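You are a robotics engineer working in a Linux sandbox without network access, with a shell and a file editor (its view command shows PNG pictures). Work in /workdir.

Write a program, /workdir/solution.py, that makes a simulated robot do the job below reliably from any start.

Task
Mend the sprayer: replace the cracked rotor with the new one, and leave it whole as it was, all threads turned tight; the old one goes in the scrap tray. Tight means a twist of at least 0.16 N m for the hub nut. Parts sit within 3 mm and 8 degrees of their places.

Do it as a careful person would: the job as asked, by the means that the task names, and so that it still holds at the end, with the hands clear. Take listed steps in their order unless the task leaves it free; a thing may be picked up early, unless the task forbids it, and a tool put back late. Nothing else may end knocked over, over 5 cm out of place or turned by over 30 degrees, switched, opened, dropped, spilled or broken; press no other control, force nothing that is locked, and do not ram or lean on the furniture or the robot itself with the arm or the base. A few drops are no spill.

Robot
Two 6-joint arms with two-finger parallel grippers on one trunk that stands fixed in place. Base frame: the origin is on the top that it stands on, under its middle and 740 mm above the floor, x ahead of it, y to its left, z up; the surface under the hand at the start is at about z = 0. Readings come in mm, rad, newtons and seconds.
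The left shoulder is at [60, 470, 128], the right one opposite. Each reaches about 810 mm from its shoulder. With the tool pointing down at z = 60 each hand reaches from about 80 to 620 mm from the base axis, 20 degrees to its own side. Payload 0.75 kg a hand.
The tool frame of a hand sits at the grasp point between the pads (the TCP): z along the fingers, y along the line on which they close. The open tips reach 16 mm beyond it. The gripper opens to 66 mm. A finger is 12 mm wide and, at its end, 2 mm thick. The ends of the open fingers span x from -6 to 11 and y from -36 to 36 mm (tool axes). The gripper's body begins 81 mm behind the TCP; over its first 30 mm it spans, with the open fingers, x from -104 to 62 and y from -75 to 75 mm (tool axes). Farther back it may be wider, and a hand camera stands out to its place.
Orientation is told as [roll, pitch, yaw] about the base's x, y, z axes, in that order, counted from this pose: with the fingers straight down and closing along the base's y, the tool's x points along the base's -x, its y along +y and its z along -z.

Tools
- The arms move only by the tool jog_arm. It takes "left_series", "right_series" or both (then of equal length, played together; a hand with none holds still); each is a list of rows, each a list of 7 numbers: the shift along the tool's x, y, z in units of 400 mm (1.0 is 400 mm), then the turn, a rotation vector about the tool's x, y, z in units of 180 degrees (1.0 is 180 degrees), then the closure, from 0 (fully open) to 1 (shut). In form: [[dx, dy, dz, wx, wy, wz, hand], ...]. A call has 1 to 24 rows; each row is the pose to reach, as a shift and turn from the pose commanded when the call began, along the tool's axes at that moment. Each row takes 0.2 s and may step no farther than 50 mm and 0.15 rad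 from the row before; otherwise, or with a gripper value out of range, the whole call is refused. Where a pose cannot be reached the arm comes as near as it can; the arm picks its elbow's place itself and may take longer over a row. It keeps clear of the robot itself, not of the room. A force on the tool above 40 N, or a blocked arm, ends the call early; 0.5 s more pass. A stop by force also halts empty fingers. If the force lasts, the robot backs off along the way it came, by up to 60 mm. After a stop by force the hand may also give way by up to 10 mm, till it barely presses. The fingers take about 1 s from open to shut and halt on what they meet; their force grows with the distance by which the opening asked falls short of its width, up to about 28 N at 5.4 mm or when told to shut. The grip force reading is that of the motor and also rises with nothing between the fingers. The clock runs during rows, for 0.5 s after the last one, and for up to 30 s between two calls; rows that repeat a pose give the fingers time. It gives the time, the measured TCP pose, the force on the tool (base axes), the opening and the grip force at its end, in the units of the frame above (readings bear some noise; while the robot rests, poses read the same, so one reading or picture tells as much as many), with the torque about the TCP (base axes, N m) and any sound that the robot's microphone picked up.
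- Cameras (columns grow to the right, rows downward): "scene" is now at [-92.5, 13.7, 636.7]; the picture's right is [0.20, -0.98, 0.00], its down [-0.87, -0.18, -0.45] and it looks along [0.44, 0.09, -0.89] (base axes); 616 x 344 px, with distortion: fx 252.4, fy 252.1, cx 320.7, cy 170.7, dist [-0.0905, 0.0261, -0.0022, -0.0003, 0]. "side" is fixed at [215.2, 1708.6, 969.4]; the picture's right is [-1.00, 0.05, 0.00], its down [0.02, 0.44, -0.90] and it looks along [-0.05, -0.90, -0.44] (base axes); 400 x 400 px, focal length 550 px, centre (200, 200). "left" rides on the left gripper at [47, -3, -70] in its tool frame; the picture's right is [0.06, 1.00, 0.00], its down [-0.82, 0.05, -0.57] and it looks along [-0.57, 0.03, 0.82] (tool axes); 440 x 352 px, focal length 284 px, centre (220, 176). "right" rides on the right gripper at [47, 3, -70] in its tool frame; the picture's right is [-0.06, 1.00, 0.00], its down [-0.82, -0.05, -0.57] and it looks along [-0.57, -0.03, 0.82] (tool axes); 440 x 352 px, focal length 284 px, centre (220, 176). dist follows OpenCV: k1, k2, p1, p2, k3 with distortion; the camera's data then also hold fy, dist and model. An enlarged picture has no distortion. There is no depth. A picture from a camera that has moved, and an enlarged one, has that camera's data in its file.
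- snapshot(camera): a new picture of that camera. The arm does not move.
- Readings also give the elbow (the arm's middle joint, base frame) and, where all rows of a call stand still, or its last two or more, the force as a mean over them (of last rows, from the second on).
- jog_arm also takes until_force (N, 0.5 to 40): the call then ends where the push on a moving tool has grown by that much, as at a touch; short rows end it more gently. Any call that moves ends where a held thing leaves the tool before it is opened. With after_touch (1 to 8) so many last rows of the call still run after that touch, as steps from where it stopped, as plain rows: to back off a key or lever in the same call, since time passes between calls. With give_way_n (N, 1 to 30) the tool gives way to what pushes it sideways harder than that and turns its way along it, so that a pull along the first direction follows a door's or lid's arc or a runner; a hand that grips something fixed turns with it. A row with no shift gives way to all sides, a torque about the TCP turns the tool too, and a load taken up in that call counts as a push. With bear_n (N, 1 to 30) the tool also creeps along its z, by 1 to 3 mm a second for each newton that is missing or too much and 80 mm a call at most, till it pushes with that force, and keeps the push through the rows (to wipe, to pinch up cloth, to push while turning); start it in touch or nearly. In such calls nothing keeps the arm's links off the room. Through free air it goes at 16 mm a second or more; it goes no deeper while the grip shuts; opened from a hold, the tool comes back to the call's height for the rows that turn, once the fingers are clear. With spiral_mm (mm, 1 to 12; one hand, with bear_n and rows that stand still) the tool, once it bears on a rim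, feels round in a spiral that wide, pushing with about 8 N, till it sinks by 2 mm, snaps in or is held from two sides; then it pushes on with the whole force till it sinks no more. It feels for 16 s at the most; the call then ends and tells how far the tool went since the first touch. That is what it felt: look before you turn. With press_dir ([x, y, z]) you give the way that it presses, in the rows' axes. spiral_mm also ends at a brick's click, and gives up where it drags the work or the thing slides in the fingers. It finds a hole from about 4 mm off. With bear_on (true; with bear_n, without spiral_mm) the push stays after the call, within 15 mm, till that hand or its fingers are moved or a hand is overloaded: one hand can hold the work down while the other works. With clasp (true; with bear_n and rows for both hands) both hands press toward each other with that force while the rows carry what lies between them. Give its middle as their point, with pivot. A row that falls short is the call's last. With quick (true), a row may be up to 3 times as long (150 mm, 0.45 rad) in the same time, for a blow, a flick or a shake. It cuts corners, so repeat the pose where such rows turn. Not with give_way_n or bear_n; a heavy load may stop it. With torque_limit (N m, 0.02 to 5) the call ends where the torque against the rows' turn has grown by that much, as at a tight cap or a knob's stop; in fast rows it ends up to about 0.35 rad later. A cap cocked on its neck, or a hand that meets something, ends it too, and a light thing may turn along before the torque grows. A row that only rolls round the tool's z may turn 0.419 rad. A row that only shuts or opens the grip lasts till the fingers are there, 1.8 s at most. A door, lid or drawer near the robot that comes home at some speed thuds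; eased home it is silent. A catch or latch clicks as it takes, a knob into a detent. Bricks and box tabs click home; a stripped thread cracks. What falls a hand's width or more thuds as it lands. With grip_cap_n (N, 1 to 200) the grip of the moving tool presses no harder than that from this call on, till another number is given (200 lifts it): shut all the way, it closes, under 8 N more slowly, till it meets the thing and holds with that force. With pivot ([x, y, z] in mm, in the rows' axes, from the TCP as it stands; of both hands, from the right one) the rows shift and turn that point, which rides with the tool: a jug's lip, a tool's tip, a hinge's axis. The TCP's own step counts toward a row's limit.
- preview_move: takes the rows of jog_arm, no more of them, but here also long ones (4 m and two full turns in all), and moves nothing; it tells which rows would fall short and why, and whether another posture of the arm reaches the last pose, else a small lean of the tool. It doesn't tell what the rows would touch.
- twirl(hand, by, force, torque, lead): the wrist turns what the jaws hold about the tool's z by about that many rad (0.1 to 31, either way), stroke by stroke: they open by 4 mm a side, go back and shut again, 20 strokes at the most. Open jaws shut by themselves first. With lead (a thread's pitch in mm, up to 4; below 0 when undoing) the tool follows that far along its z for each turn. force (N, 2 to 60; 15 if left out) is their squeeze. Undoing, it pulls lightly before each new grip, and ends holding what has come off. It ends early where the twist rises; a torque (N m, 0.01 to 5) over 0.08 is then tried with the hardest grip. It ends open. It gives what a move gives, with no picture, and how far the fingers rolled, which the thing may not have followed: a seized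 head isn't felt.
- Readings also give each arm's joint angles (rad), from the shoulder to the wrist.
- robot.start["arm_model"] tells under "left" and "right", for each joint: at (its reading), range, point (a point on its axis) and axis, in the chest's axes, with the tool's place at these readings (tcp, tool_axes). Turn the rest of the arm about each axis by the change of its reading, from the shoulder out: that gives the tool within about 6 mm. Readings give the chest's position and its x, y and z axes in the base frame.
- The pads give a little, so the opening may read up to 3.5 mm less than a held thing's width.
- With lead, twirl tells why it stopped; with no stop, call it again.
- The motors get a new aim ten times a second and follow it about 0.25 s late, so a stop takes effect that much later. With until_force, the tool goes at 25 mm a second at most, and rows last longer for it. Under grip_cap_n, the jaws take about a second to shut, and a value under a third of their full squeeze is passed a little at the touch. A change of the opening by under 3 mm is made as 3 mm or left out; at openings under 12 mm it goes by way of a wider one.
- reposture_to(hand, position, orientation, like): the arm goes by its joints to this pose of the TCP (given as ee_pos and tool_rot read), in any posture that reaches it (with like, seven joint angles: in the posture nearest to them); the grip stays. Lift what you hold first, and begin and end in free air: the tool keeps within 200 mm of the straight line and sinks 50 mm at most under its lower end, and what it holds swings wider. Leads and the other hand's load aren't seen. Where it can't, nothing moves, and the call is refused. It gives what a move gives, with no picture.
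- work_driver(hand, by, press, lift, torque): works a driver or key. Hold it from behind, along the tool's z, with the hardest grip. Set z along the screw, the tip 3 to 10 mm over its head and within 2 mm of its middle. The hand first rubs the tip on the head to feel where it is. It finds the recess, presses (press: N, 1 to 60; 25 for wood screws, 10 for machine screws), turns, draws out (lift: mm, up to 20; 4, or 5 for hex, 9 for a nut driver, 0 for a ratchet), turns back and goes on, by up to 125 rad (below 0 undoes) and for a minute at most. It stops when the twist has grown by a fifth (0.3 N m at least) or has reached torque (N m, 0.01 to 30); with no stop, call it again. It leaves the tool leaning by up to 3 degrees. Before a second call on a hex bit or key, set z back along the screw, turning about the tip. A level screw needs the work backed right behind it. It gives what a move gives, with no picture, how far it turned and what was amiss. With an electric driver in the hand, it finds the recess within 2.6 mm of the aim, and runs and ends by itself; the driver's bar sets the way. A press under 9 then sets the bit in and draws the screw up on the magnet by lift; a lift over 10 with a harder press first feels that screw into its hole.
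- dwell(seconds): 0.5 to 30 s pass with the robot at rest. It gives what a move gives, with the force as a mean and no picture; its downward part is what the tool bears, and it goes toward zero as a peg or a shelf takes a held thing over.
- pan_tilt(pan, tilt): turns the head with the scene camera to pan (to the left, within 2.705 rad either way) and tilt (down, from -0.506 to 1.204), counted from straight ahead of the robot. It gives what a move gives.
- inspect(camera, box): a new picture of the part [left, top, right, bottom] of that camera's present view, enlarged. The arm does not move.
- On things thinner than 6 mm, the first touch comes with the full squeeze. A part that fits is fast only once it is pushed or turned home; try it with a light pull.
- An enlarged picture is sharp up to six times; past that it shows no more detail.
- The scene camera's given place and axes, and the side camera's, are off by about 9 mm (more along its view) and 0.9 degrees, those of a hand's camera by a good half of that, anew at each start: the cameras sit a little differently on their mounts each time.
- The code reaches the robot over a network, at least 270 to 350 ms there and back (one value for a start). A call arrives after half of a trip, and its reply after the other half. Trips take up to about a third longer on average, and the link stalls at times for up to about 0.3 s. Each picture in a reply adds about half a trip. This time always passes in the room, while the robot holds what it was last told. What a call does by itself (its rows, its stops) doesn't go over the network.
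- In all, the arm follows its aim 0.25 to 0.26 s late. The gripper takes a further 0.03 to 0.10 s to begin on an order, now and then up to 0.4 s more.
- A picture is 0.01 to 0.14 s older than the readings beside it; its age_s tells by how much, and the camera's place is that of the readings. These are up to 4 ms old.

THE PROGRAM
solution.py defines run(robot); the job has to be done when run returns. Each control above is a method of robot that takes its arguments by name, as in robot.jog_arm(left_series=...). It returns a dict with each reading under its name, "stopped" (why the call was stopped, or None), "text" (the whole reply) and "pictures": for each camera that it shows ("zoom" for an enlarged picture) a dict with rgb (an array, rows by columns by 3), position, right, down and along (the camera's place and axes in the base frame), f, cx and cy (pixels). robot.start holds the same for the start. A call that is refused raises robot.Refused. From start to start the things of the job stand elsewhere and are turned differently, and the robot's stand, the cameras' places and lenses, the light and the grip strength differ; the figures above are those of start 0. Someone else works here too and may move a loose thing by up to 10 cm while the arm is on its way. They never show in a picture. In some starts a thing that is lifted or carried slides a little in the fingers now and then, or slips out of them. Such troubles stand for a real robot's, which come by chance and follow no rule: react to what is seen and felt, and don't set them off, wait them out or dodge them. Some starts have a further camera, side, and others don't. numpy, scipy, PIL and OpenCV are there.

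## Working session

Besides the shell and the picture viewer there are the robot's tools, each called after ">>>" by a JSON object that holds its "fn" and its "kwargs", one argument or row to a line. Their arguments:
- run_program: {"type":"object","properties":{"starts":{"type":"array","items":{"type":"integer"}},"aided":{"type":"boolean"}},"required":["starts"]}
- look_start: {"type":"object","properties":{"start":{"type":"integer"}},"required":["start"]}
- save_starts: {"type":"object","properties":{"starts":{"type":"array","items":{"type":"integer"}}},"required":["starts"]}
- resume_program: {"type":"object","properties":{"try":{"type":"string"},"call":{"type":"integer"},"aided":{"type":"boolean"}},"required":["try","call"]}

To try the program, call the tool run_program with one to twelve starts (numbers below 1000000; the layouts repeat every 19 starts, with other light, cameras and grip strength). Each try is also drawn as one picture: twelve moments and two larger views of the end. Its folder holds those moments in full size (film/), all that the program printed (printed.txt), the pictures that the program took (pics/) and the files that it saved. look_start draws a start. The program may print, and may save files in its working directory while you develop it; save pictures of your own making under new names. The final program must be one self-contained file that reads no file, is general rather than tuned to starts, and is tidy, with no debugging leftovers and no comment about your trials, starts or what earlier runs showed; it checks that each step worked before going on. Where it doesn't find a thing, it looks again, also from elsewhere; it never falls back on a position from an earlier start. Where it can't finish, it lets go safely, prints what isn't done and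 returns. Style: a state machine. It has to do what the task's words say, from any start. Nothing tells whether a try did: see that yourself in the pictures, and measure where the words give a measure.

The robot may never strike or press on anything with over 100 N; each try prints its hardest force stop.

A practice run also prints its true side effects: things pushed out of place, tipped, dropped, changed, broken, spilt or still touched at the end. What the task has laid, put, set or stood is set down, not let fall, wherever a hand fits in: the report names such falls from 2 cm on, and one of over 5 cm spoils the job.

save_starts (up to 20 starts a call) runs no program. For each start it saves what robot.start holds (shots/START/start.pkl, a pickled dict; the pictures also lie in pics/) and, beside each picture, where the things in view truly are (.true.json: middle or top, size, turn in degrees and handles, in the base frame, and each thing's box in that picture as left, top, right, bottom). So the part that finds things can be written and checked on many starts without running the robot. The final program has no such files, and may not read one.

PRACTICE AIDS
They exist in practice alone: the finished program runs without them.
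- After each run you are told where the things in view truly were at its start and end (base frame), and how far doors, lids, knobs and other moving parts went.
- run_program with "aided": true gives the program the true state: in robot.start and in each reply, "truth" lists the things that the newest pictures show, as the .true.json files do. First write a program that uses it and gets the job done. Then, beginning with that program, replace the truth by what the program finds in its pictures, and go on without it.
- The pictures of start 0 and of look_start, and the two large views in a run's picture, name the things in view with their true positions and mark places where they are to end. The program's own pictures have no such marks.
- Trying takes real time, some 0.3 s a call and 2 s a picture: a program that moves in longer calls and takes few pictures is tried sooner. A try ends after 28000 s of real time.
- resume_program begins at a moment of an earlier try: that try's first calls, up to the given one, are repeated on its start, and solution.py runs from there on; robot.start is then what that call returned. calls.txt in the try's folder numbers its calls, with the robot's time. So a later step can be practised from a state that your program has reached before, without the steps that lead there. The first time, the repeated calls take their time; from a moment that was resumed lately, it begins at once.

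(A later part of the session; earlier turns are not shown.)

```bash
cd /workdir && sed -n 341,680p src/p4.py; cat src/dbg.py
```

```text
            if arm.at_ease(pose):
                return pose
        raise Trouble('the %s arm cannot get over there' % arm.side)

    def spot(self, view, part, around, reach):
        """Look for a part near a point in this picture and note its place."""
        arm, known, mounted = view.arm, self.places.get(part), self.on_spindle(around)
        covers = [(arm.part, arm.load)] if arm.part else []
        if mounted:
            covers += [(other, pose) for other, pose in self.places.items()
                       if other is not part and self.on_spindle(pose.p) and pose.p[2] > around[2] + 5]
            covers += [] if part is NUT else [(SPINDLE, self.disc.at_height(0))]
        if part is TRAY and self.parked(OLD):
            covers.append((OLD, self.places[OLD]))
        guesses = [known] if known and np.linalg.norm(known.p - around) < reach else []
        for guess in guesses + footprints(view, part, around, reach, covers):
            sighting = fit_part(view, part, guess, ON_SPINDLE if mounted else ON_TABLE, covers)
            # Paper is white too, so the new rotor on the table has to show more of its outline.
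            outlined = mounted or part is not NEW or sighting.edged > 0.7
            if convincing(sighting) and outlined and (sighting.play < 2.2 or guess is known and arm.part):
                point = view.ground(view.project(sighting.pose.p), 0)[0] if part is TRAY else sighting.pose.p
                self.places[part] = upright(point, sighting.pose.heading)
                self.unseen.discard(part)
                return True
        return False

    def confirm(self, arm, part, reach):
        """See that a part is near the place noted for it."""
        if not any(self.spot(self.look(arm), part, self.places[part].p, reach) for _ in range(2)):
            self.unseen.add(part)
            raise Trouble('the %s is not seen where it should be' % part.name)

    def find(self, arm, part):
        """Look for a part on the table and on the sprayer: over its last place, and then from elsewhere."""
        known, stands = self.places.get(part), self.lookouts(arm, TABLE_STANDS + SPRAYER_STANDS)
        if known:
            stands = [downward(known.at_height(z).p, arm.inward + turn, tilt) for z, turn, tilt in
                      ((240, 0, 0.4), (240, 1.2, 0.4), (200, 0, 0), (200, -1.2, 0), (180, 0, -0.3))] + stands
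        levels = [] if part is TRAY else [DISC_Z, part.seat, THREAD_START]
        for stand in filter(arm.at_ease, stands):
            if self.room.intrusion(stand.apply(arm.points())) > 8:
                continue
            self.room.travel(arm, stand)
            view = self.look(arm)
            self.room.learn(view)
            areas = [(view.ground([view.size / 2], 0)[0], 350)] + [(self.disc.at_height(z).p, 110) for z in levels]
            if any(self.spot(view, part, *area) for area in areas):
                return
        raise Trouble('the %s is not found' % part.name)

    def look_at_load(self, arm):
        """See how the part sits in the fingers now."""
        view = self.look(arm)
        part, pose = arm.part, arm.load
        pierced = part is not NUT and self.on_spindle(pose.p) and pose.p[2] + part.levels[-1] < STUD_TOP
        covers = [(SPINDLE, self.disc.at_height(0))] if pierced else []
        sightings = [fit_part(view, part, pose, IN_HAND, covers)]
        if sightings[0].edged < 0.7 or not convincing(sightings[0]):
            sightings += [fit_part(view, part, guess, IN_HAND, covers)
                          for guess in slid_poses(view, part, pose, arm.pose, covers)]
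        best = max(filter(convincing, sightings), key=lambda sighting: sighting.edged, default=None)
        if best:
            arm.hold = arm.pose.inv() @ best.pose
        return view

    # ---- picking up

    def grip_pose(self, part, pose, heading, tilt=0.0):
        ahead, height = part.pad
        return downward(pose.p + UP * height, heading, tilt) @ Pose((-ahead, 0, -PAD_Z))

    def crowding(self, arm, goal):
        """How far hand and camera would reach into what stands around this pose, the arm's own foot included."""
        room, tips = self.room, goal.apply([(FINGER_X, y, 16) for y in (-44, -36, 36, 44)])
        return (room.intrusion(goal.apply(HAND_POINTS[HAND_POINTS[:, 2] < -30]), 0, 6)
                + np.clip(room.tops[room.cells(tips)] - tips[:, 2], 0, 20).mean()
                + 3 * max(195 - span(goal.apply((0, 0, -110)) - arm.shoulder), 0))

    def hover_height(self, pose):
        """How far above its grip on a part the hand is clear of what stands there."""
        over_sprayer = span(pose.p - self.disc.p) < 60
        return self.room.sprayer_top + 16 - pose.p[2] if over_sprayer else 65

    def choose_grip(self, arm, part):
        """The heading and tilt with which the part is best taken."""
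        pose, choices = self.places[part], []
        headings = pose.heading + np.array([0, np.pi]) if is_long(part) else arm.inward + np.arange(8) * TURN / 8
        for heading, tilt in itertools.product(headings, np.arange(-0.6, 0.61, 0.1)):
            grip = self.grip_pose(part, pose, heading, tilt)
            if arm.at_ease(grip) and arm.at_ease(grip.shifted(UP * self.hover_height(pose))):
                failures = sum(span(grip.p - other.p) < 20 and np.linalg.norm(rotvec(grip.R @ other.R.T)) < 0.25
                               for other in self.failed_grips)
                cost = self.crowding(arm, grip) + 100 * abs(tilt) + 2 * abs(wrap(heading - arm.inward)) + 60 * failures
                choices.append((cost, heading, tilt))
        if not choices:
            raise Trouble('the %s is out of reach' % part.name)
        return min(choices)[1:]

    def approach(self, arm, part):
        """Bring the open fingers around a part, looking again on the way down; false if that has to start anew."""
        heading, tilt = self.choose_grip(arm, part)
        mounted, hover = self.mounted(part), self.hover_height(self.places[part])
        for rise in (hover, min(hover - 1, 25), 0):
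            before = self.places[part]
            if is_long(part):
                heading += wrap(before.heading - heading, np.pi)
            goal = self.grip_pose(part, before, heading, tilt).shifted(UP * rise)
            if rise == hover:
                self.room.travel(arm, goal)
            else:
                arm.toward(goal.shifted(UP * 2), step=6, until_force=12)
                arm.settle(goal, *((2, 4) if rise else (1, 1.5)))
            found = self.spot(self.look(arm), part, before.p, 6 if mounted else 130)
            moved = span(self.places[part].p - before.p) > (25 if rise == hover else 6)
            if not found or moved or self.turn_between(part, before) > 0.15:
                arm.shift(UP * (hover - rise))
                if not found:
                    self.find(arm, part)
                return False
        goal = self.grip_pose(part, self.places[part], heading, tilt)
        arm.settle(goal, 1.5, 1.5)
        if np.linalg.norm(goal.p - arm.pose.p) > 4:
            self.failed_grips.append(goal)
            arm.shift(UP * hover)
            return False
        return True

    def close_on(self, arm, part):
        hold = arm.pose.inv() @ self.places[part]
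        if not is_long(part):
            spare = self.places[part].heading - arm.pose.heading
            hold = hold @ upright((0, 0, 0), (wrap(spare, part.period) if part.period else 0) - spare)
        arm.grip(1.0)
        width = arm.opening
        if abs(width - part.width) > 2.8:
            arm.release()
            raise Trouble('the fingers shut to %.0f mm, which is not the %s' % (width, part.name))
        arm.part, arm.hold = part, Pose(hold.p * (1, 0, 1), hold.R)
        del self.places[part]

    def grasp(self, arm, part):
        arm.release()
        if part not in self.places:
            self.find(arm, part)
        if not any(self.approach(arm, part) for _ in range(5)):
            raise Trouble('the fingers do not get around the %s' % part.name)
        self.close_on(arm, part)

    def lift(self, arm):
        """Raise the held part straight up till it is clear."""
        start, over_sprayer = arm.pose, span(arm.load.p - self.disc.p) < 110
        clear = STUD_TOP + 10 if over_sprayer else 45
        for _ in range(12):
            if arm.load.p[2] > clear:
                self.look_at_load(arm)
                if arm.load.p[2] > clear - 2:
                    break
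            arm.toward(start.at_height(arm.pose.p[2] + min(clear + 5 - arm.load.p[2], 20)), step=5)
            arm.check_hold()
        else:
            raise Trouble('the %s is stuck' % arm.part.name)
        if over_sprayer and arm.load.p[2] < clear + 20:
            # A stretched arm dips as its joints turn back, so it leaves on a rising slope.
            back = (arm.shoulder - arm.pose.p) * (1, 1, 0)
            arm.shift(UP * 30 + 18 * back / span(back), step=6)
            arm.check_hold()

    def take(self, arm, part):
        """Pick a part up, unless the hand holds it already."""
        if arm.part is not part:
            self.grasp(arm, part)
        self.lift(arm)

    # ---- putting down

    def best_goal(self, arm, place, rise, heading=None):
        """The tool pose that puts the held part at this place, with room to rise, at a heading or as suits the arm."""
        headings = arm.inward + np.arange(8) * TURN / 8 if heading is None else np.array([heading])
        turns = headings - arm.hold.inv().heading
        if is_long(arm.part):
            turns += wrap(place.heading - turns, np.pi)
        goals = [upright(place.p, turn) @ arm.hold.inv() for turn in turns]
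        goals = [goal for goal in goals if all(arm.posture(goal.shifted(UP * z)) is not None for z in (0, rise))]
        if not goals:
            raise Trouble('the place for the %s is out of reach' % arm.part.name)
        return min(goals, key=lambda goal: self.crowding(arm, goal) + 3 * abs(wrap(goal.heading - arm.pose.heading)))

    def touch_down(self, arm, goal):
        """Lower the tool till the held part rests on something."""
        idle = 0
        while arm.pose.p[2] > goal.p[2] + 5 and idle < 3:
            before = arm.pose.p[2]
            arm.toward(goal.at_height(max(before - 7, goal.p[2] + 2)), step=2, until_force=10)
            arm.check_hold()
            idle = idle + 1 if before - arm.pose.p[2] < 1 else 0
        arm.press(-2 * UP, 8)
        arm.check_hold()

    def set_down(self, arm, place):
        """Stand the held part on a level place below the hand, let go and see where it is."""
        part = arm.part
        arm.toward(self.best_goal(arm, place, 0, arm.pose.heading).shifted(UP * 40), until_force=15)
        self.look_at_load(arm)
        goal = self.best_goal(arm, place, 0, arm.pose.heading)
        arm.toward(goal.shifted(UP * 10), step=5, until_force=12)
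        self.touch_down(arm, goal)
        if arm.load.p[2] > place.p[2] + 9:
            self.room.occupy(place.p, 40)
            raise Trouble('something is in the way under the %s' % part.name)
        self.places[part] = upright(arm.load.at_height(place.p[2]).p, arm.load.heading)
        arm.release()
        arm.shift(UP * 65)
        if not self.spot(self.look(arm), part, self.places[part].p, 40):
            self.find(arm, part)

    def parking_place(self, arm):
        """A bare spot of table near the sprayer with room for the held part and the hand."""
        room, part, choices = self.room, arm.part, []
        space = room.open_space()
        for other, pose in self.places.items():
            for point in pose.apply(spine(other)) if pose.p[2] < 20 else ():
                space = np.minimum(space, room.distance(point) - other.half[1] - 15)
        remoteness = room.distance(self.disc.p) + 5 * np.maximum(abs(room.distance(arm.shoulder) - 340) - 120, 0)
        for heading in arm.inward + np.arange(-2, 2) * TURN / 8 * is_long(part):
            under = room.spots[:, :, None] + upright((0, 0, 0), heading).apply(spine(part))[:, :2]
            free = space[room.cells(under)].min(-1)
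            cost = remoteness + 8 * np.maximum(60 - free, 0)
            for index in np.argsort(cost, axis=None)[:400:4]:
                place = upright((*room.spots.reshape(-1, 2)[index], 0), heading)
                grip = self.grip_pose(part, place, heading)
                if free.flat[index] > part.half[1] + 5 and arm.at_ease(grip):
                    choices.append((cost.flat[index] + 10 * self.crowding(arm, grip), place))
            if not is_long(part):
                break
        if not choices:
            raise Trouble('there is no free spot on the table')
        return min(choices, key=lambda choice: choice[0])[1]

    def park(self, arm, part):
        self.take(arm, part)
        place = self.parking_place(arm)
        self.room.travel(arm, self.best_goal(arm, place, 70).shifted(UP * 70))
        self.set_down(arm, place)

    def insert(self, arm, seat, gate, heading=None):
        """Lower the held part over the spindle or the stud, whose top is at gate, down to its seat."""
        def goal_at(z):
            return self.best_goal(arm, seat, 0, heading).shifted(UP * (z - seat.p[2]))

        arrival = STUD_TOP + 26 - seat.p[2]
        first = self.best_goal(arm, seat, arrival, heading)
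        heading = first.heading
        self.room.travel(arm, first.shifted(UP * arrival))
        for _ in range(3):
            for z, across in ((STUD_TOP + 9, 1.5), (gate + 4, 0.7), (gate + 3, 0.7)):
                self.look_at_load(arm)
                arm.settle(goal_at(z), across, 2.5)
            self.touch_down(arm, goal_at(seat.p[2]))
            self.look_at_load(arm)
            gap = arm.load.p - seat.p
            if gap[2] < 1.8 and (span(gap) < 1.5 or arm.part is not NUT):
                return
            arm.toward(goal_at(STUD_TOP + 14), step=5)
        raise Trouble('the %s does not go on' % arm.part.name)

    def leave_on_spindle(self, arm):
        """Let go of the held part, rise and see that it sits on its seat."""
        part = arm.part
        self.places[part] = upright(self.disc.at_height(part.seat).p, arm.load.heading)
        arm.release()
        arm.shift(UP * (self.room.sprayer_top + 35 - arm.pose.p[2]))
        self.confirm(arm, part, 6)
        if not self.seated(part):
            raise Trouble('the %s is not on its seat' % part.name)

    def fit_on_spindle(self, arm, part):
        self.take(arm, part)
        self.insert(arm, self.room.sprayer.at_height(part.seat), SHOULDER_Z)
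        self.leave_on_spindle(arm)
        self.done.add(part)

    # ---- turning the nut

    def heading_for_roll(self, arm, roll):
        """The heading over the sprayer at which the last joint reads roll."""
        return np.arctan2(*(self.disc.p - arm.shoulder)[1::-1]) - arm.sense * (roll + arm.errors[5])

    def held_in_line(self, arm):
        """Whether the held nut's axis is that of the wrist."""
        return span(arm.hold.p) < 4.5 and arm.hold.lean > np.pi - 0.08

    def grip_nut(self, arm, roll):
        """See how high the nut stands and grip it, with the wrist wound to roll."""
        if span(arm.pose.p - self.disc.p) > 8 or arm.pose.lean < np.pi - 0.1:
            self.room.travel(arm, downward(self.disc.at_height(175).p, arm.inward))
        self.confirm(arm, NUT, 6)
        arm.roll(arm.joints[-1] - roll)
        place = self.disc.at_height(self.places[NUT].p[2])
        goal = self.grip_pose(NUT, place, arm.pose.heading)
        if arm.pose.p[2] > goal.p[2] + 12:
            arm.toward(goal.shifted(UP * 6), step=6, until_force=12)
        arm.settle(goal, 1.2, 2.0)
        self.close_on(arm, NUT)
        return place.p[2]

    def leave_nut(self, arm):
        arm.check_hold()
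        self.places[NUT] = upright(self.disc.at_height(arm.load.p[2]).p, arm.load.heading)
        self.room.set_sprayer_top(arm.load.p[2] + NUT.levels[-1])
        arm.release(0.15)

    def pull(self, arm):
        """Pull lightly at what the hand holds."""
        arm.press(3 * UP, 10)
        arm.check_hold()

    def snug(self, arm):
        """Turn on in small steps till the nut is at its stop; gives the twist read."""
        twist = 0.0
        for step in range(14):
            if arm.joints[-1] < arm.chain.low[-1] + 0.15:
                return 0.0
            arm.roll(0.05, rest=3)
            twist = max(twist, arm.moment[2])
            if twist > AT_STOP or (step == 4 and twist < 0.13):
                break
        return twist


def run(robot):
    Job(robot).run()


# ================= debug wrapper (practice only)
import pickle, time, traceback, sys
np.set_printoptions(suppress=True, precision=1, linewidth=220)
DBG = dict(views=[], trace=open('trace.txt', 'w'), n=0, truth=None, t=0)
def note(*a):
    print(*a, file=DBG['trace']); DBG['trace'].flush()
def caller():
    return '>'.join(f.name for f in traceback.extract_stack()[:-2] if f.name not in ('<module>', 'run', '_run', 'wrapped', '_run_code', '_run_module_as_main', 'run_path', '_run_module_code', '<genexpr>', 'send', 'shift', 'look'))
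def fmt(pose):
    e = np.degrees(rotvec(rotation(-UP * pose.heading) @ pose.R @ (FLIP if pose.R[2, 2] < 0 else np.eye(3))))
    return '%s h%.0f t(%.1f %.1f)' % (pose.p, np.degrees(pose.heading), e[0], e[1])
class Spy:
    def __init__(s, r): s.r, s.start, s.Refused = r, r.start, r.Refused
    def __getattr__(s, k):
        def f(**kw):
            out = getattr(s.r, k)(**kw); DBG['n'] += 1; DBG['last'] = out; DBG['t'] = out.get('time_s', DBG['t'])
            if out.get('truth'): DBG['truth'] = out['truth']
            return out
        return f
_send = Arm.send
def send(self, steps, **o):
    q0 = self.joints
    _send(self, steps, **o)
    DBG.setdefault('moves', []).append(dict(side=self.side, q0=q0, q1=self.joints, step=steps[-1], o=o, stopped=self.stopped, f=self.force, m=self.moment, where=caller(), n=DBG['n'], part=self.part and self.part.name))
    extra = [l for l in DBG['last']['text'].split('\n') if l and not l.startswith(('left_', 'right_', 'chest', 'head', 'time_s', 'left joints', 'right joints', 'stopped'))]
    note('#%d %.0fs %s %s n%d %s | %s f%s mz%.2f o%.1f q7 %.2f %s %s' % (DBG['n'], DBG['t'], self.side[0], caller(), len(steps), ','.join(k[:5] for k in o), fmt(self.pose), self.force, self.moment[2], self.opening, self.joints[-1], (self.stopped or '')[:70], extra or ''))
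Arm.send = send
_vinit = View.__init__
def vinit(self, picture, arm):
    _vinit(self, picture, arm)
    self.id = len(DBG['views']); self.fits = []; self.truth = DBG['truth']; self.call = DBG['n']; self.where = caller(); self.tool = arm.pose
    DBG['views'].append(self); note('#%d   view %d' % (DBG['n'], self.id))
View.__init__ = vinit
_fit_part = fit_part
def fit_part(view, part, guess, doubt, covers=()):
    s = _fit_part(view, part, guess, doubt, covers); view.fits.append((part.name, guess.p, guess.R, s.pose.p, s.pose.R, doubt, [(a.name, b.p, b.R) for a, b in covers]))
    t = [x for x in (view.truth or []) if x['name'] == part.name]
    note('      fit v%d %s %s edged %.2f fill %.2f spill %.2f play %.1f' % (view.id, part.name, fmt(s.pose), s.edged, s.fill, s.spill, s.play), ('hold %s' % (view.arm.pose.inv() @ s.pose).p) if doubt is IN_HAND else '', ('TRUE %s y%s t%s' % (t[0]['centre'], t[0]['yaw'], t[0].get('tilt'))) if t else '')
    return s
_fit_disc = fit_disc
def fit_disc(view, disc, doubt):
    c = _fit_disc(view, disc, doubt)
    note('      disc v%d' % view.id, c and ((c @ view.camera.inv()).apply(view.tool.p) - view.tool.p, np.degrees(rotvec(c.R @ view.camera.R.T))))
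    return c
_cg = Job.choose_grip
def choose_grip(self, arm, part):
    h, t = _cg(self, arm, part); g = self.grip_pose(part, self.places[part], h, t)
    note('      grip %s h%.0f tilt %.1f crowding %.0f' % (part.name, np.degrees(h), t, self.crowding(arm, g))); return h, t
Job.choose_grip = choose_grip
_run = run
def run(robot):
    t0 = time.time()
    jobs = []
    _init = Job.__init__
    def init(self, r): _init(self, r); jobs.append(self)
    Job.__init__ = init
    try: _run(Spy(robot))
    finally:
        j = jobs[0]
        note('disc', j.disc and fmt(j.disc), 'cpu', time.process_time())
        for a in (j.left, j.right): note(a.side, np.degrees(a.errors[:6]), a.errors[6:9], np.degrees(a.errors[9:12]), a.errors[12:], a.balance.round(2).tolist())
        pickle.dump(dict(views=[dict(id=v.id, call=v.call, side=v.arm.side, where=v.where, rgb=v.rgb, K=v.K, cam=(v.camera.p, v.camera.R), tool=(v.tool.p, v.tool.R), mount=(v.arm.mount_of(v).p, v.arm.mount_of(v).R), opening=v.opening, balance=v.arm.balance, fits=v.fits, truth=v.truth) for v in DBG['views']],
                         moves=DBG.get('moves'), start={k: v for k, v in robot.start.items() if k != 'pictures'}, carved=j.room.carved, heights=j.room.heights, disc=j.disc and (j.disc.p, j.disc.R)), open('log.pkl', 'wb'))
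```

```bash
cd /workdir && ls runs | tail -5; ls runs/024* | head -20; cat dev/tr.sh; cat runs/024*/81/printed.txt 2>/dev/null | head -20
```

```text
024_start92
024_start94
024_start95
024_start97
024_start99
runs/024_start100:
calls.txt
film
film.png
log.pkl
pics
printed.txt
solution.py
trace.txt

runs/024_start76:
calls.txt
film
film.png
log.pkl
pics
printed.txt
solution.py
trace.txt

#!/bin/bash
# tr.sh RUN from to : compact trace between call numbers
f=$(ls -d /workdir/runs/${1/\//_start}*|head -1)/trace.txt
awk -v a=$2 -v b=$3 '/^#/{n=substr($1,2)+0} n>=a&&n<=b' $f | grep -v '^#[0-9]*   view' | sed -E 's/array//g; s/ +/ /g; s/\[ /[/g; s/>travel>follow/>T/; s/the commanded pose.*//; s/stopped in row/STOP/; s/\((left|right) hand\): //' | awk '{ if ($4 ~ />/) { n=split($4,p,">"); if (n>3) $4=p[1]">"p[n-1]">"p[n] } print }' | cut -c1-${4:-170}
```

```bash
cd /workdir && cat runs/024_start81/printed.txt; echo ----; cat runs/024_start99/printed.txt; echo; grep -n "recover" runs/024_start81/trace.txt | cut -c1-200 | head -20; grep -h "crowding" runs/024_*/trace.txt | awk '{print $2,$3,$NF}' | sort | awk '{k=$1" "$2; a[k]=a[k]" "$3} END{for(k in a) print k, a[k]}'
```

```text
scrap_old_rotor: the cracked rotor slipped out of the right hand
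scrap_old_rotor: the cracked rotor slipped out of the right hand
The hub nut is on its seat, tightened to a reading of 0.49 N m.
The sprayer is mended.
----
scrap_old_rotor: the cracked rotor slipped out of the right hand
The hub nut is on its seat, tightened to a reading of 0.49 N m.
The sprayer is mended.

221:#168 291s r recover>release>grip n2  | [289.   44.7 116.5] h-91 t(-0.1 6.1) f[1.9 3.5 1.3] mz-0.01 o66.0 q7 2.70  
222:#169 294s r recover n6 until | [288.   43.9 173. ] h-90 t(0.2 6.4) f[-2.4 -2.9 -0.8] mz0.01 o66.0 q7 2.71  
223:#170 296s r recover>find>travel>follow n5  | [288.7   2.9 159.8] h-91 t(-0.6 4.9) f[4.  7.6 2.4] mz-0.02 o66.0 q7 2.67  
224:#171 301s r recover>find>travel>follow n22  | [286.9   4.2 167.5] h42 t(-0.6 -9.6) f[3.3 7.4 1.8] mz-0.04 o66.0 q7 0.41  
225:#172 304s r recover>find>travel>follow n8  | [287.3   2.9 169.5] h90 t(0.6 -16.2) f[3.6 6.7 1.6] mz0.01 o66.0 q7 -0.54  
226:#173 305s r recover>find>travel>follow n4  | [288.3  48.7 179.3] h90 t(0.2 -17.0) f[-3.4 -6.5 -2.5] mz0.01 o66.0 q7 -0.48  
271:#203 358s r recover>release>grip n2  | [282.9  33.  177.9] h-92 t(-0.4 4.7) f[1.3 2.  0.9] mz-0.03 o66.0 q7 2.73  
272:#204 360s r recover>find>travel>follow n5  | [283.3  -8.8 171.5] h-92 t(-0.7 4.1) f[4.3 8.3 0.9] mz-0.04 o66.0 q7 2.69  
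273:#205 365s r recover>find>travel>follow n22  | [282.6 -11.3 172.8] h41 t(-0.8 -10.7) f[2.3 7.8 0.8] mz-0.04 o66.0 q7 0.41  
274:#206 368s r recover>find>travel>follow n8  | [284.1 -11.9 174.9] h90 t(0.1 -16.6) f[ 2.9  3.7 -0.5] mz-0.01 o66.0 q7 -0.56  
275:#207 369s r recover>find>travel>follow n3  | [282.7  30.5 181.7] h90 t(-0.2 -17.5) f[-2.8 -6.3 -1.6] mz-0.03 o66.0 q7 -0.50  
hub nut  0 0 0 0 0 0 0 0 0 0 0 3
thrust ring  0 0 0 0 0 0 0 0 0 0 0 0 0 0 0 0 0 0 0 0 0 1 1 1
new rotor  100 100 102 11 127 22 25 28 33 34 35 45 57 9
cracked rotor  0 0 0 0 0 0 0 0 0 0 0 0 0 0 57
```

```bash
cd /workdir && dev/tr.sh 024/81 150 260 190 | grep -v "disc v"
```

```text
#150 266s r scrap_old_rotor>approach>T n8 | [287.5 48.5 152.3] h-90 t(0.1 5.4) f[1.7 4.1 1.1] mz0.01 o66.0 q7 2.71
 fit v36 cracked rotor [286.7 48.1 76.2] h-90 t(0.0 0.1) edged 0.88 fill 1.00 spill 0.00 play 0.4 TRUE [297.0, 50.0, 86.0] y-90.0 t0
#153 272s r scrap_old_rotor>approach>toward n5 until | [287.5 46.5 119.3] h-91 t(-0.1 4.8) f[5.4 11.2 2.5] mz-0.02 o66.0 q7 2.71
#154 273s r scrap_old_rotor>settle>toward n1 | [287.2 45.2 118. ] h-91 t(-0.1 5.2) f[5.4 9.8 1.1] mz-0.01 o66.0 q7 2.71
 fit v37 cracked rotor [286.7 48. 75.7] h-90 t(0.1 -0.1) edged 0.87 fill 0.99 spill 0.00 play 0.3 TRUE [297.0, 50.0, 86.0] y-90.0 t0
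#156 275s r scrap_old_rotor>approach>toward n4 until | [290.6 42.3 99.9] h-90 t(-0.3 6.1) f[4.9 9.8 0.9] mz0.02 o66.0 q7 2.68
#157 276s r scrap_old_rotor>settle>toward n1 | [290.7 42.6 98.3] h-90 t(-0.2 6.2) f[4.3 9.3 0.3] mz0.02 o66.0 q7 2.68
#158 277s r scrap_old_rotor>settle>toward n1 | [285.5 44.4 98.2] h-90 t(-0.2 6.0) f[3.6 6.4 0.6] mz0.01 o66.0 q7 2.69
#159 278s r scrap_old_rotor>settle>toward n1 | [286.2 44.3 98.5] h-91 t(0.2 5.9) f[0.6 3.4 -0.9] mz0.00 o66.0 q7 2.70
#160 279s r scrap_old_rotor>settle>toward n1 | [286.1 44. 98.7] h-91 t(0.1 5.9) f[0.1 0.7 -1.4] mz0.00 o66.0 q7 2.70
#161 280s r scrap_old_rotor>settle>toward n1 | [286.1 44. 98.9] h-90 t(0.2 5.8) f[-2. -4.8 -0.3] mz-0.02 o66.0 q7 2.70
#162 281s r scrap_old_rotor>settle>toward n1 | [285.9 43.8 99.3] h-90 t(0.2 5.7) f[-2.1 -3.4 0. ] mz-0.05 o66.0 q7 2.69
 fit v38 cracked rotor [286.6 48.1 75.1] h-90 t(-0.2 0.1) edged 0.89 fill 0.99 spill 0.00 play 0.3 TRUE [297.0, 50.0, 86.0] y-90.0 t0
#164 283s r scrap_old_rotor>settle>toward n1 | [286.9 43.1 98.5] h-90 t(0.1 5.8) f[-3. -7.1 -0.1] mz-0.03 o66.0 q7 2.69
#165 284s r scrap_old_rotor>settle>toward n1 | [287. 43.6 96.6] h-90 t(0.1 5.7) f[-2.9 -5.4 -0.8] mz-0.02 o66.0 q7 2.69
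#166 286s r scrap_old_rotor>close_on>grip n2 | [289.5 43.9 96.4] h-90 t(0.2 5.9) f[0.6 -2.1 2. ] mz0.02 o51.0 q7 2.69
#167 289s r scrap_old_rotor>lift>toward n4 | [289.1 44.7 116.6] h-91 t(0.1 6.1) f[1.1 4. 2.2] mz-0.01 o23.8 q7 2.70 STOP 4 the held thing left the tool; the comma
#168 291s r recover>release>grip n2 | [289. 44.7 116.5] h-91 t(-0.1 6.1) f[1.9 3.5 1.3] mz-0.01 o66.0 q7 2.70 
#169 294s r recover n6 until | [288. 43.9 173. ] h-90 t(0.2 6.4) f[-2.4 -2.9 -0.8] mz0.01 o66.0 q7 2.71 
#170 296s r recover>find>T n5 | [288.7 2.9 159.8] h-91 t(-0.6 4.9) f[4. 7.6 2.4] mz-0.02 o66.0 q7 2.67 
#171 301s r recover>find>T n22 | [286.9 4.2 167.5] h42 t(-0.6 -9.6) f[3.3 7.4 1.8] mz-0.04 o66.0 q7 0.41 
#172 304s r recover>find>T n8 | [287.3 2.9 169.5] h90 t(0.6 -16.2) f[3.6 6.7 1.6] mz0.01 o66.0 q7 -0.54 
#173 305s r recover>find>T n4 | [288.3 48.7 179.3] h90 t(0.2 -17.0) f[-3.4 -6.5 -2.5] mz0.01 o66.0 q7 -0.48 
 fit v39 cracked rotor [304.7 81.6 5. ] h-88 t(0.1 0.0) edged 0.35 fill 0.77 spill 0.48 play 1.0 TRUE [298.0, 50.0, 86.0] y-90.0 t0
 fit v39 cracked rotor [289.6 194.5 -0.9] h78 t(0.0 0.0) edged 0.16 fill 0.80 spill 0.32 play 1.4 TRUE [298.0, 50.0, 86.0] y-90.0 t0
 fit v39 cracked rotor [281.1 151.1 1. ] h81 t(0.0 -0.1) edged 0.18 fill 0.79 spill 0.41 play 2.1 TRUE [298.0, 50.0, 86.0] y-90.0 t0
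 fit v39 cracked rotor [291.1 221.3 -1.8] h83 t(0.0 -0.0) edged 0.26 fill 0.75 spill 0.28 play 2.2 TRUE [298.0, 50.0, 86.0] y-90.0 t0
 fit v39 cracked rotor [304.7 81.6 5. ] h-88 t(0.1 0.0) edged 0.35 fill 0.77 spill 0.48 play 1.0 TRUE [298.0, 50.0, 86.0] y-90.0 t0
 fit v39 cracked rotor [287.5 48.4 74.8] h90 t(0.0 -0.1) edged 0.85 fill 0.88 spill 0.02 play 0.3 TRUE [298.0, 50.0, 86.0] y-90.0 t0
#175 312s r scrap_old_rotor>find>T n13 | [304.3 -242.2 237.4] h90 t(0.2 22.3) f[3.1 3.8 0.5] mz0.05 o66.0 q7 -0.75 
 fit v40 scrap tray [306. -244.5 -6.2] h14 t(-0.2 -0.2) edged 0.91 fill 1.00 spill 0.02 play 0.5 TRUE [318.0, -241.0, 18.0] y14.0 t0
#177 315s r scrap_old_rotor>release>grip n2 | [303.6 -243.4 237. ] h90 t(0.4 22.6) f[3.1 3.7 0.4] mz0.00 o66.0 q7 -0.75
 grip cracked rotor h270 tilt 0.1 crowding 0
#178 320s r scrap_old_rotor>approach>T n22 | [292. -31. 180.4] h-47 t(-0.4 9.6) f[-3.6 -5.4 -1.7] mz0.04 o66.0 q7 1.82
#179 323s r scrap_old_rotor>approach>T n8 | [289.5 39.1 162.9] h-91 t(0.4 5.6) f[-3.6 -5.4 -2.1] mz0.01 o66.0 q7 2.70
 fit v41 cracked rotor [287.6 48.2 76.2] h89 t(0.0 -0.2) edged 0.84 fill 1.00 spill 0.01 play 0.4 TRUE [298.0, 50.0, 86.0] y-90.0 t0
#182 328s r scrap_old_rotor>approach>toward n7 until | [291.1 45.2 111.4] h-91 t(-0.3 4.8) f[3.2 7.2 1.5] mz0.01 o66.0 q7 2.70
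#183 329s r scrap_old_rotor>settle>toward n1 until | [288.3 45.3 115.6] h-91 t(-0.2 5.2) f[4.3 8. 0.5] mz0.03 o66.0 q7 2.70
#184 330s r scrap_old_rotor>settle>toward n1 | [287.7 44.7 119.9] h-91 t(-0.3 5.5) f[2.9 5.6 -0.3] mz0.01 o66.0 q7 2.70
 fit v42 cracked rotor [287.7 48.1 75.6] h89 t(-0.0 0.1) edged 0.84 fill 0.99 spill 0.00 play 0.3 TRUE [298.0, 50.0, 86.0] y-90.0 t0
#186 333s r scrap_old_rotor>approach>toward n4 until | [287.1 44.7 101.2] h-91 t(-0.2 6.0) f[5.2 10.8 1.1] mz0.03 o66.0 q7 2.71
#187 334s r scrap_old_rotor>settle>toward n1 | [287. 43.8 97.2] h-91 t(-0.2 6.0) f[4.5 10.3 1.4] mz-0.05 o66.0 q7 2.71
 fit v43 cracked rotor [287.6 48.3 75.1] h89 t(0.3 -0.2) edged 0.84 fill 0.99 spill 0.00 play 0.3 TRUE [298.0, 50.0, 86.0] y-90.0 t0
#189 336s r scrap_old_rotor>settle>toward n1 | [287.8 43.2 97.6] h-91 t(-0.1 6.0) f[-0.5 1. -1.5] mz-0.02 o66.0 q7 2.70
#190 338s r scrap_old_rotor>settle>toward n1 | [289.4 43.1 102.1] h-91 t(0.5 6.0) f[-2.3 -5.2 -0.9] mz0.01 o66.0 q7 2.70
#191 338s r scrap_old_rotor>settle>toward n1 | [289.7 43.8 105.5] h-91 t(0.6 6.3) f[-1.5 -3. -0.6] mz0.00 o66.0 q7 2.70
#192 340s r scrap_old_rotor>settle>toward n1 until | [288.6 44.7 99.5] h-91 t(0.1 6.3) f[-2.4 -4.7 0. ] mz0.00 o66.0 q7 2.70
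#193 340s r scrap_old_rotor>settle>toward n1 | [287.2 45.3 98.7] h-91 t(0.1 6.1) f[1.1 1.4 2.1] mz0.01 o66.0 q7 2.70
#194 342s r scrap_old_rotor>settle>toward n1 | [286.6 45.3 95. ] h-91 t(0.1 5.7) f[-0.6 -1.9 0.4] mz0.02 o66.0 q7 2.70
#195 343s r scrap_old_rotor>close_on>grip n2 | [288.7 44.3 94.9] h-91 t(-0.0 5.7) f[0.2 1.2 4.7] mz-0.03 o51.0 q7 2.71
#196 345s r scrap_old_rotor>lift>toward n4 | [288.6 44.1 110.1] h-91 t(-0.1 5.2) f[-2.9 -8.2 -3.4] mz0.02 o51.0 q7 2.71
#197 347s r scrap_old_rotor>lift>toward n5 | [288.2 44.9 130.8] h-91 t(-0.1 5.4) f[-5.1 -8.7 -3.4] mz0.01 o51.0 q7 2.71
#198 349s r scrap_old_rotor>lift>toward n5 | [286.4 44.5 150.1] h-91 t(-0.2 5.9) f[-4.3 -9. -3.7] mz-0.05 o51.0 q7 2.71
#199 350s r scrap_old_rotor>lift>toward n2 | [287.5 45. 157.6] h-91 t(-0.2 5.6) f[-3.3 -7.7 -2.9] mz0.00 o51.0 q7 2.72
 fit v44 cracked rotor [286.3 48.2 137.6] h89 t(-0.4 0.4) edged 0.74 fill 0.98 spill 0.00 play 0.2 hold [-0.1 -0.1 20.4] TRUE [297.0, 51.0, 149.0] y-91.0 t0
#202 356s r scrap_old_rotor>take>lift n6 | [282.9 33.1 178. ] h-92 t(-0.4 4.7) f[2.1 3.9 2.1] mz0.03 o0.0 q7 2.73 STOP 6 the held thing left the tool; the comma 
#203 358s r recover>release>grip n2 | [282.9 33. 177.9] h-92 t(-0.4 4.7) f[1.3 2. 0.9] mz-0.03 o66.0 q7 2.73 
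#204 360s r recover>find>T n5 | [283.3 -8.8 171.5] h-92 t(-0.7 4.1) f[4.3 8.3 0.9] mz-0.04 o66.0 q7 2.69 
#205 365s r recover>find>T n22 | [282.6 -11.3 172.8] h41 t(-0.8 -10.7) f[2.3 7.8 0.8] mz-0.04 o66.0 q7 0.41 
#206 368s r recover>find>T n8 | [284.1 -11.9 174.9] h90 t(0.1 -16.6) f[2.9 3.7 -0.5] mz-0.01 o66.0 q7 -0.56 
#207 369s r recover>find>T n3 | [282.7 30.5 181.7] h90 t(-0.2 -17.5) f[-2.8 -6.3 -1.6] mz-0.03 o66.0 q7 -0.50 
 fit v45 cracked rotor [279.6 34.6 -0.4] h88 t(-0.0 0.0) edged 0.25 fill 0.77 spill 0.58 play 1.4 TRUE [298.0, 50.0, 86.0] y-90.0 t0
 fit v45 cracked rotor [288.5 192.8 1.7] h80 t(0.1 -0.0) edged 0.16 fill 0.80 spill 0.28 play 2.1 TRUE [298.0, 50.0, 86.0] y-90.0 t0
 fit v45 cracked rotor [295.6 144.7 -3.3] h82 t(0.0 0.2) edged 0.29 fill 0.78 spill 0.57 play 1.3 TRUE [298.0, 50.0, 86.0] y-90.0 t0
 fit v45 cracked rotor [299.6 213.5 -0.7] h75 t(-0.0 -0.0) edged 0.25 fill 0.78 spill 0.27 play 2.0 TRUE [298.0, 50.0, 86.0] y-90.0 t0
 fit v45 cracked rotor [279.6 34.6 -0.4] h88 t(-0.0 0.0) edged 0.25 fill 0.77 spill 0.58 play 1.4 TRUE [298.0, 50.0, 86.0] y-90.0 t0
 fit v45 cracked rotor [287.3 47.9 75.1] h90 t(0.1 -0.0) edged 0.89 fill 0.89 spill 0.01 play 0.4 TRUE [298.0, 50.0, 86.0] y-90.0 t0
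#209 376s r scrap_old_rotor>find>T n12 | [309. -242.8 236.7] h90 t(0.1 22.3) f[3.5 3.9 1.8] mz0.00 o66.0 q7 -0.76 
 fit v46 scrap tray [305.9 -244.6 -6.2] h14 t(-0.1 -0.2) edged 0.91 fill 1.00 spill 0.02 play 0.5 TRUE [318.0, -241.0, 18.0] y14.0 t0
#211 378s r scrap_old_rotor>release>grip n2 | [308.8 -243.5 236.5] h90 t(0.1 22.5) f[3.6 4.3 0.8] mz0.02 o66.0 q7 -0.76
 grip cracked rotor h270 tilt 0.1 crowding 0
#212 383s r scrap_old_rotor>approach>T n22 | [287. -29.8 181.9] h-46 t(-0.5 9.3) f[-3.7 -6.3 -2.3] mz0.05 o66.0 q7 1.82
#213 386s r scrap_old_rotor>approach>T n8 | [284. 43.7 164.7] h-90 t(0.2 5.5) f[-3.2 -6.2 -2.3] mz0.03 o66.0 q7 2.70
 fit v47 cracked rotor [287.4 48. 76.3] h89 t(-0.1 -0.2) edged 0.88 fill 1.00 spill 0.00 play 0.4 TRUE [298.0, 50.0, 86.0] y-90.0 t0
#216 391s r scrap_old_rotor>approach>toward n7 until | [286.5 44.9 126.9] h-90 t(-0.3 4.3) f[3.9 8.3 2. ] mz0.00 o66.0 q7 2.70 STOP 5 the force on the tool changed by as muc
#217 392s r scrap_old_rotor>settle>toward n1 | [288.4 44.1 121.2] h-91 t(-0.1 5.3) f[5.9 10.3 2.1] mz0.04 o66.0 q7 2.70
 fit v48 cracked rotor [287.5 47.9 75.6] h89 t(-0.0 0.2) edged 0.86 fill 0.99 spill 0.00 play 0.3 TRUE [298.0, 50.0, 86.0] y-90.0 t0
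#219 394s r scrap_old_rotor>approach>toward n4 until | [288.1 43.4 100.3] h-91 t(0.0 5.9) f[3.6 8.1 0.8] mz0.02 o66.0 q7 2.70
#220 395s r scrap_old_rotor>settle>toward n1 | [288.1 43.5 99.4] h-91 t(0.1 6.0) f[1.5 3.8 -0.1] mz0.00 o66.0 q7 2.70
#221 396s r scrap_old_rotor>settle>toward n1 | [288.6 44.4 99.6] h-91 t(0.2 6.1) f[2.2 4.9 1.5] mz-0.02 o66.0 q7 2.70
#222 397s r scrap_old_rotor>settle>toward n1 | [288.4 44.2 99.7] h-90 t(0.1 6.1) f[-0.6 -1.3 -0.1] mz-0.01 o66.0 q7 2.69
#223 398s r scrap_old_rotor>settle>toward n1 | [288.4 44.3 99.6] h-90 t(0.1 6.1) f[1.9 3. 0.7] mz0.01 o66.0 q7 2.69
#224 399s r scrap_old_rotor>settle>toward n1 | [287.6 42.7 98.1] h-90 t(-0.1 5.7) f[-2.4 -6.6 -1.8] mz-0.01 o66.0 q7 2.69
#225 400s r scrap_old_rotor>settle>toward n1 | [287.9 43.6 98.3] h-91 t(0.0 5.9) f[-2. -3.2 -0.3] mz0.01 o66.0 q7 2.70
 fit v49 cracked rotor [287.4 47.9 75. ] h89 t(0.2 -0.2) edged 0.85 fill 0.99 spill 0.00 play 0.3 TRUE [298.0, 50.0, 86.0] y-90.0 t0
#227 403s r scrap_old_rotor>settle>toward n1 | [287.3 43.5 94.5] h-90 t(-0.1 5.6) f[0.4 1.3 1.6] mz0.02 o66.0 q7 2.69
#228 404s r scrap_old_rotor>close_on>grip n2 | [288.7 43.9 93.5] h-91 t(0.1 5.9) f[3.4 7. 5.8] mz-0.02 o51.0 q7 2.69
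#229 406s r scrap_old_rotor>lift>toward n4 | [288.7 43.5 109.5] h-90 t(0.1 5.7) f[-1.7 -3.5 -3.5] mz-0.01 o51.0 q7 2.69
#230 408s r scrap_old_rotor>lift>toward n5 | [288.7 44.2 134.3] h-91 t(0.0 5.9) f[-3.7 -9.5 -3.7] mz-0.01 o51.0 q7 2.70
#231 410s r scrap_old_rotor>lift>toward n5 | [289. 45.3 152.7] h-91 t(0.0 5.9) f[-4.1 -8.1 -3.3] mz0.00 o51.0 q7 2.71
 fit v50 cracked rotor [288. 49.1 134.1] h89 t(-0.8 0.2) edged 0.71 fill 0.98 spill 0.02 play 0.2 hold [0.3 -0.1 19.1] TRUE [298.0, 52.0, 145.0] y-90.0 t0
#234 415s r scrap_old_rotor>take>lift n6 | [283.1 32.5 169.8] h-91 t(-0.5 4.8) f[4.6 9.8 1.3] mz-0.02 o51.0 q7 2.71 
#235 420s r scrap_old_rotor>T n22 | [292.3 -114.1 172.4] h58 t(-0.2 5.4) f[4. 6. 0.5] mz0.01 o51.0 q7 -0.04 
#236 425s r scrap_old_rotor>T n20 | [302.7 -246.6 166.8] h-166 t(-1.5 5.8) f[2.9 3.3 1.7] mz-0.01 o51.0 q7 -2.64 
#237 426s r scrap_old_rotor>T n3 | [302.2 -245.3 106.6] h-166 t(-2.1 6.6) f[1.2 -0.2 1.2] mz-0.03 o51.0 q7 -2.63 
 fit v51 cracked rotor [302. -241.9 86.8] h14 t(2.0 -0.0) edged 0.93 fill 0.96 spill 0.00 play 0.2 hold [0.2 -0.3 18.9] TRUE [312.0, -243.0, 98.0] y-166.0 t2
 fit v51 scrap tray [307.2 -241. -2.1] h14 t(0.1 -0.1) edged 0.84 fill 0.99 spill 0.08 play 0.6 TRUE [318.0, -241.0, 18.0] y14.0 t0
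#241 432s r scrap_old_rotor>toward n2 | [306.5 -244.9 89.9] h-166 t(-0.2 6.2) f[-0.2 -0.6 0.2] mz-0.02 o51.0 q7 -2.60 
#242 433s r scrap_old_rotor>set_down>toward n3 until | [308.1 -240.9 65.3] h-166 t(-0.4 6.6) f[0.7 0.7 1.5] mz-0.04 o51.0 q7 -2.59 
 fit v52 cracked rotor [308.6 -238.4 46.4] h14 t(0.4 -0.5) edged 0.96 fill 0.95 spill 0.00 play 0.2 hold [0.7 -0. 18.2] TRUE [317.0, -239.0, 57.0] y-166.0 t1
#246 439s r scrap_old_rotor>set_down>toward n7 until | [304.9 -243.6 33. ] h-167 t(0.2 6.4) f[1.6 0.4 1.9] mz-0.02 o51.0 q7 -2.57 
#247 441s r scrap_old_rotor>touch_down>toward n4 until | [304.6 -244. 24.7] h-167 t(0.5 5.9) f[-1.7 -1. 0.1] mz0.03 o51.0 q7 -2.57
#248 443s r scrap_old_rotor>touch_down>press n8 bear_,press | [305.5 -242.8 22.5] h-166 t(0.4 6.1) f[-0.1 0.6 7.2] mz0.01 o51.0 q7 -2.57
#249 445s r scrap_old_rotor>release>grip n2 | [305.2 -242.7 22.4] h-166 t(0.2 6.0) f[2.1 0.8 0.5] mz-0.01 o66.0 q7 -2.57
#250 448s r scrap_old_rotor>set_down n7 | [303.6 -243.6 77.9] h-167 t(1.2 4.9) f[-0.8 -0.6 -2.5] mz-0.01 o66.0 q7 -2.58 
 fit v53 cracked rotor [305.6 -239.9 5. ] h14 t(-0.1 -0.1) edged 0.95 fill 0.97 spill 0.00 play 0.2 TRUE [315.0, -241.0, 15.0] y-166.0 t0
#252 453s r scrap_old_rotor>find>T n18 | [303.6 -245.5 245.7] h91 t(-0.6 22.0) f[-2.9 -3. -1.8] mz-0.01 o66.0 q7 -0.76 
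 fit v54 scrap tray [309.1 -241.9 -6.1] h14 t(-0.2 -0.3) edged 0.91 fill 0.98 spill 0.01 play 0.5 TRUE [318.0, -241.0, 18.0] y14.0 t0
#254 456s r fit_new_rotor>withdraw>T n7 | [223.5 -337.7 325.2] h90 t(-0.6 17.0) f[1.2 2.5 3. ] mz0.00 o66.0 q7 -0.83 
#255 458s l fit_new_rotor>find>T n4 | [218.6 364.8 242. ] h-90 t(-0.3 23.2) f[1.6 -2.2 0.7] mz0.02 o65.8 q7 -0.79 
 fit v55 new rotor [215.2 363.4 4.4] h65 t(-0.1 0.4) edged 0.96 fill 0.96 spill 0.00 play 0.6 TRUE [225.0, 367.0, 11.0] y66.0 t0
#257 460s l fit_new_rotor>release>grip n2 | [218.1 365.6 240.8] h-90 t(-0.3 23.3) f[1. -3. 1.7] mz0.01 o65.8 q7 -0.79
 grip new rotor h245 tilt -0.4 crowding 57
#258 463s l fit_new_rotor>approach>T n11 | [216.8 364.4 162.8] h-115 t(1.0 -22.7) f[-0.6 -0.3 0.7] mz-0.04 o65.8 q7 -1.94
#259 465s l fit_new_rotor>approach>T n3 | [218.4 363.3 91.7] h-114 t(0.8 -22.8) f[0.7 0.1 0.8] mz-0.07 o65.8 q7 -2.05
 fit v56 new rotor [217.9 363.5 1.8] h66 t(-0.4 0.7) edged 0.98 fill 0.90 spill 0.00 play 0.3 TRUE [225.0, 367.0, 11.0] y66.0 t0
```

```bash
cd /workdir && grep -H "crowding" runs/024_*/trace.txt | grep "new rotor" | sed 's/runs.//; s/.trace.txt://'
```

```text
024_start100      grip new rotor h65 tilt 0.6 crowding 34
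024_start76      grip new rotor h245 tilt -0.1 crowding 25
024_start78      grip new rotor h349 tilt -0.0 crowding 100
024_start81      grip new rotor h245 tilt -0.4 crowding 57
024_start88      grip new rotor h23 tilt 0.1 crowding 9
024_start90      grip new rotor h283 tilt -0.0 crowding 33
024_start91      grip new rotor h282 tilt -0.0 crowding 35
024_start92      grip new rotor h205 tilt -0.0 crowding 11
024_start94      grip new rotor h345 tilt -0.0 crowding 127
024_start95      grip new rotor h245 tilt -0.0 crowding 28
024_start97      grip new rotor h348 tilt -0.0 crowding 100
024_start99      grip new rotor h233 tilt -0.0 crowding 45
024_start99      grip new rotor h234 tilt 0.4 crowding 22
024_start99      grip new rotor h235 tilt 0.1 crowding 102
```

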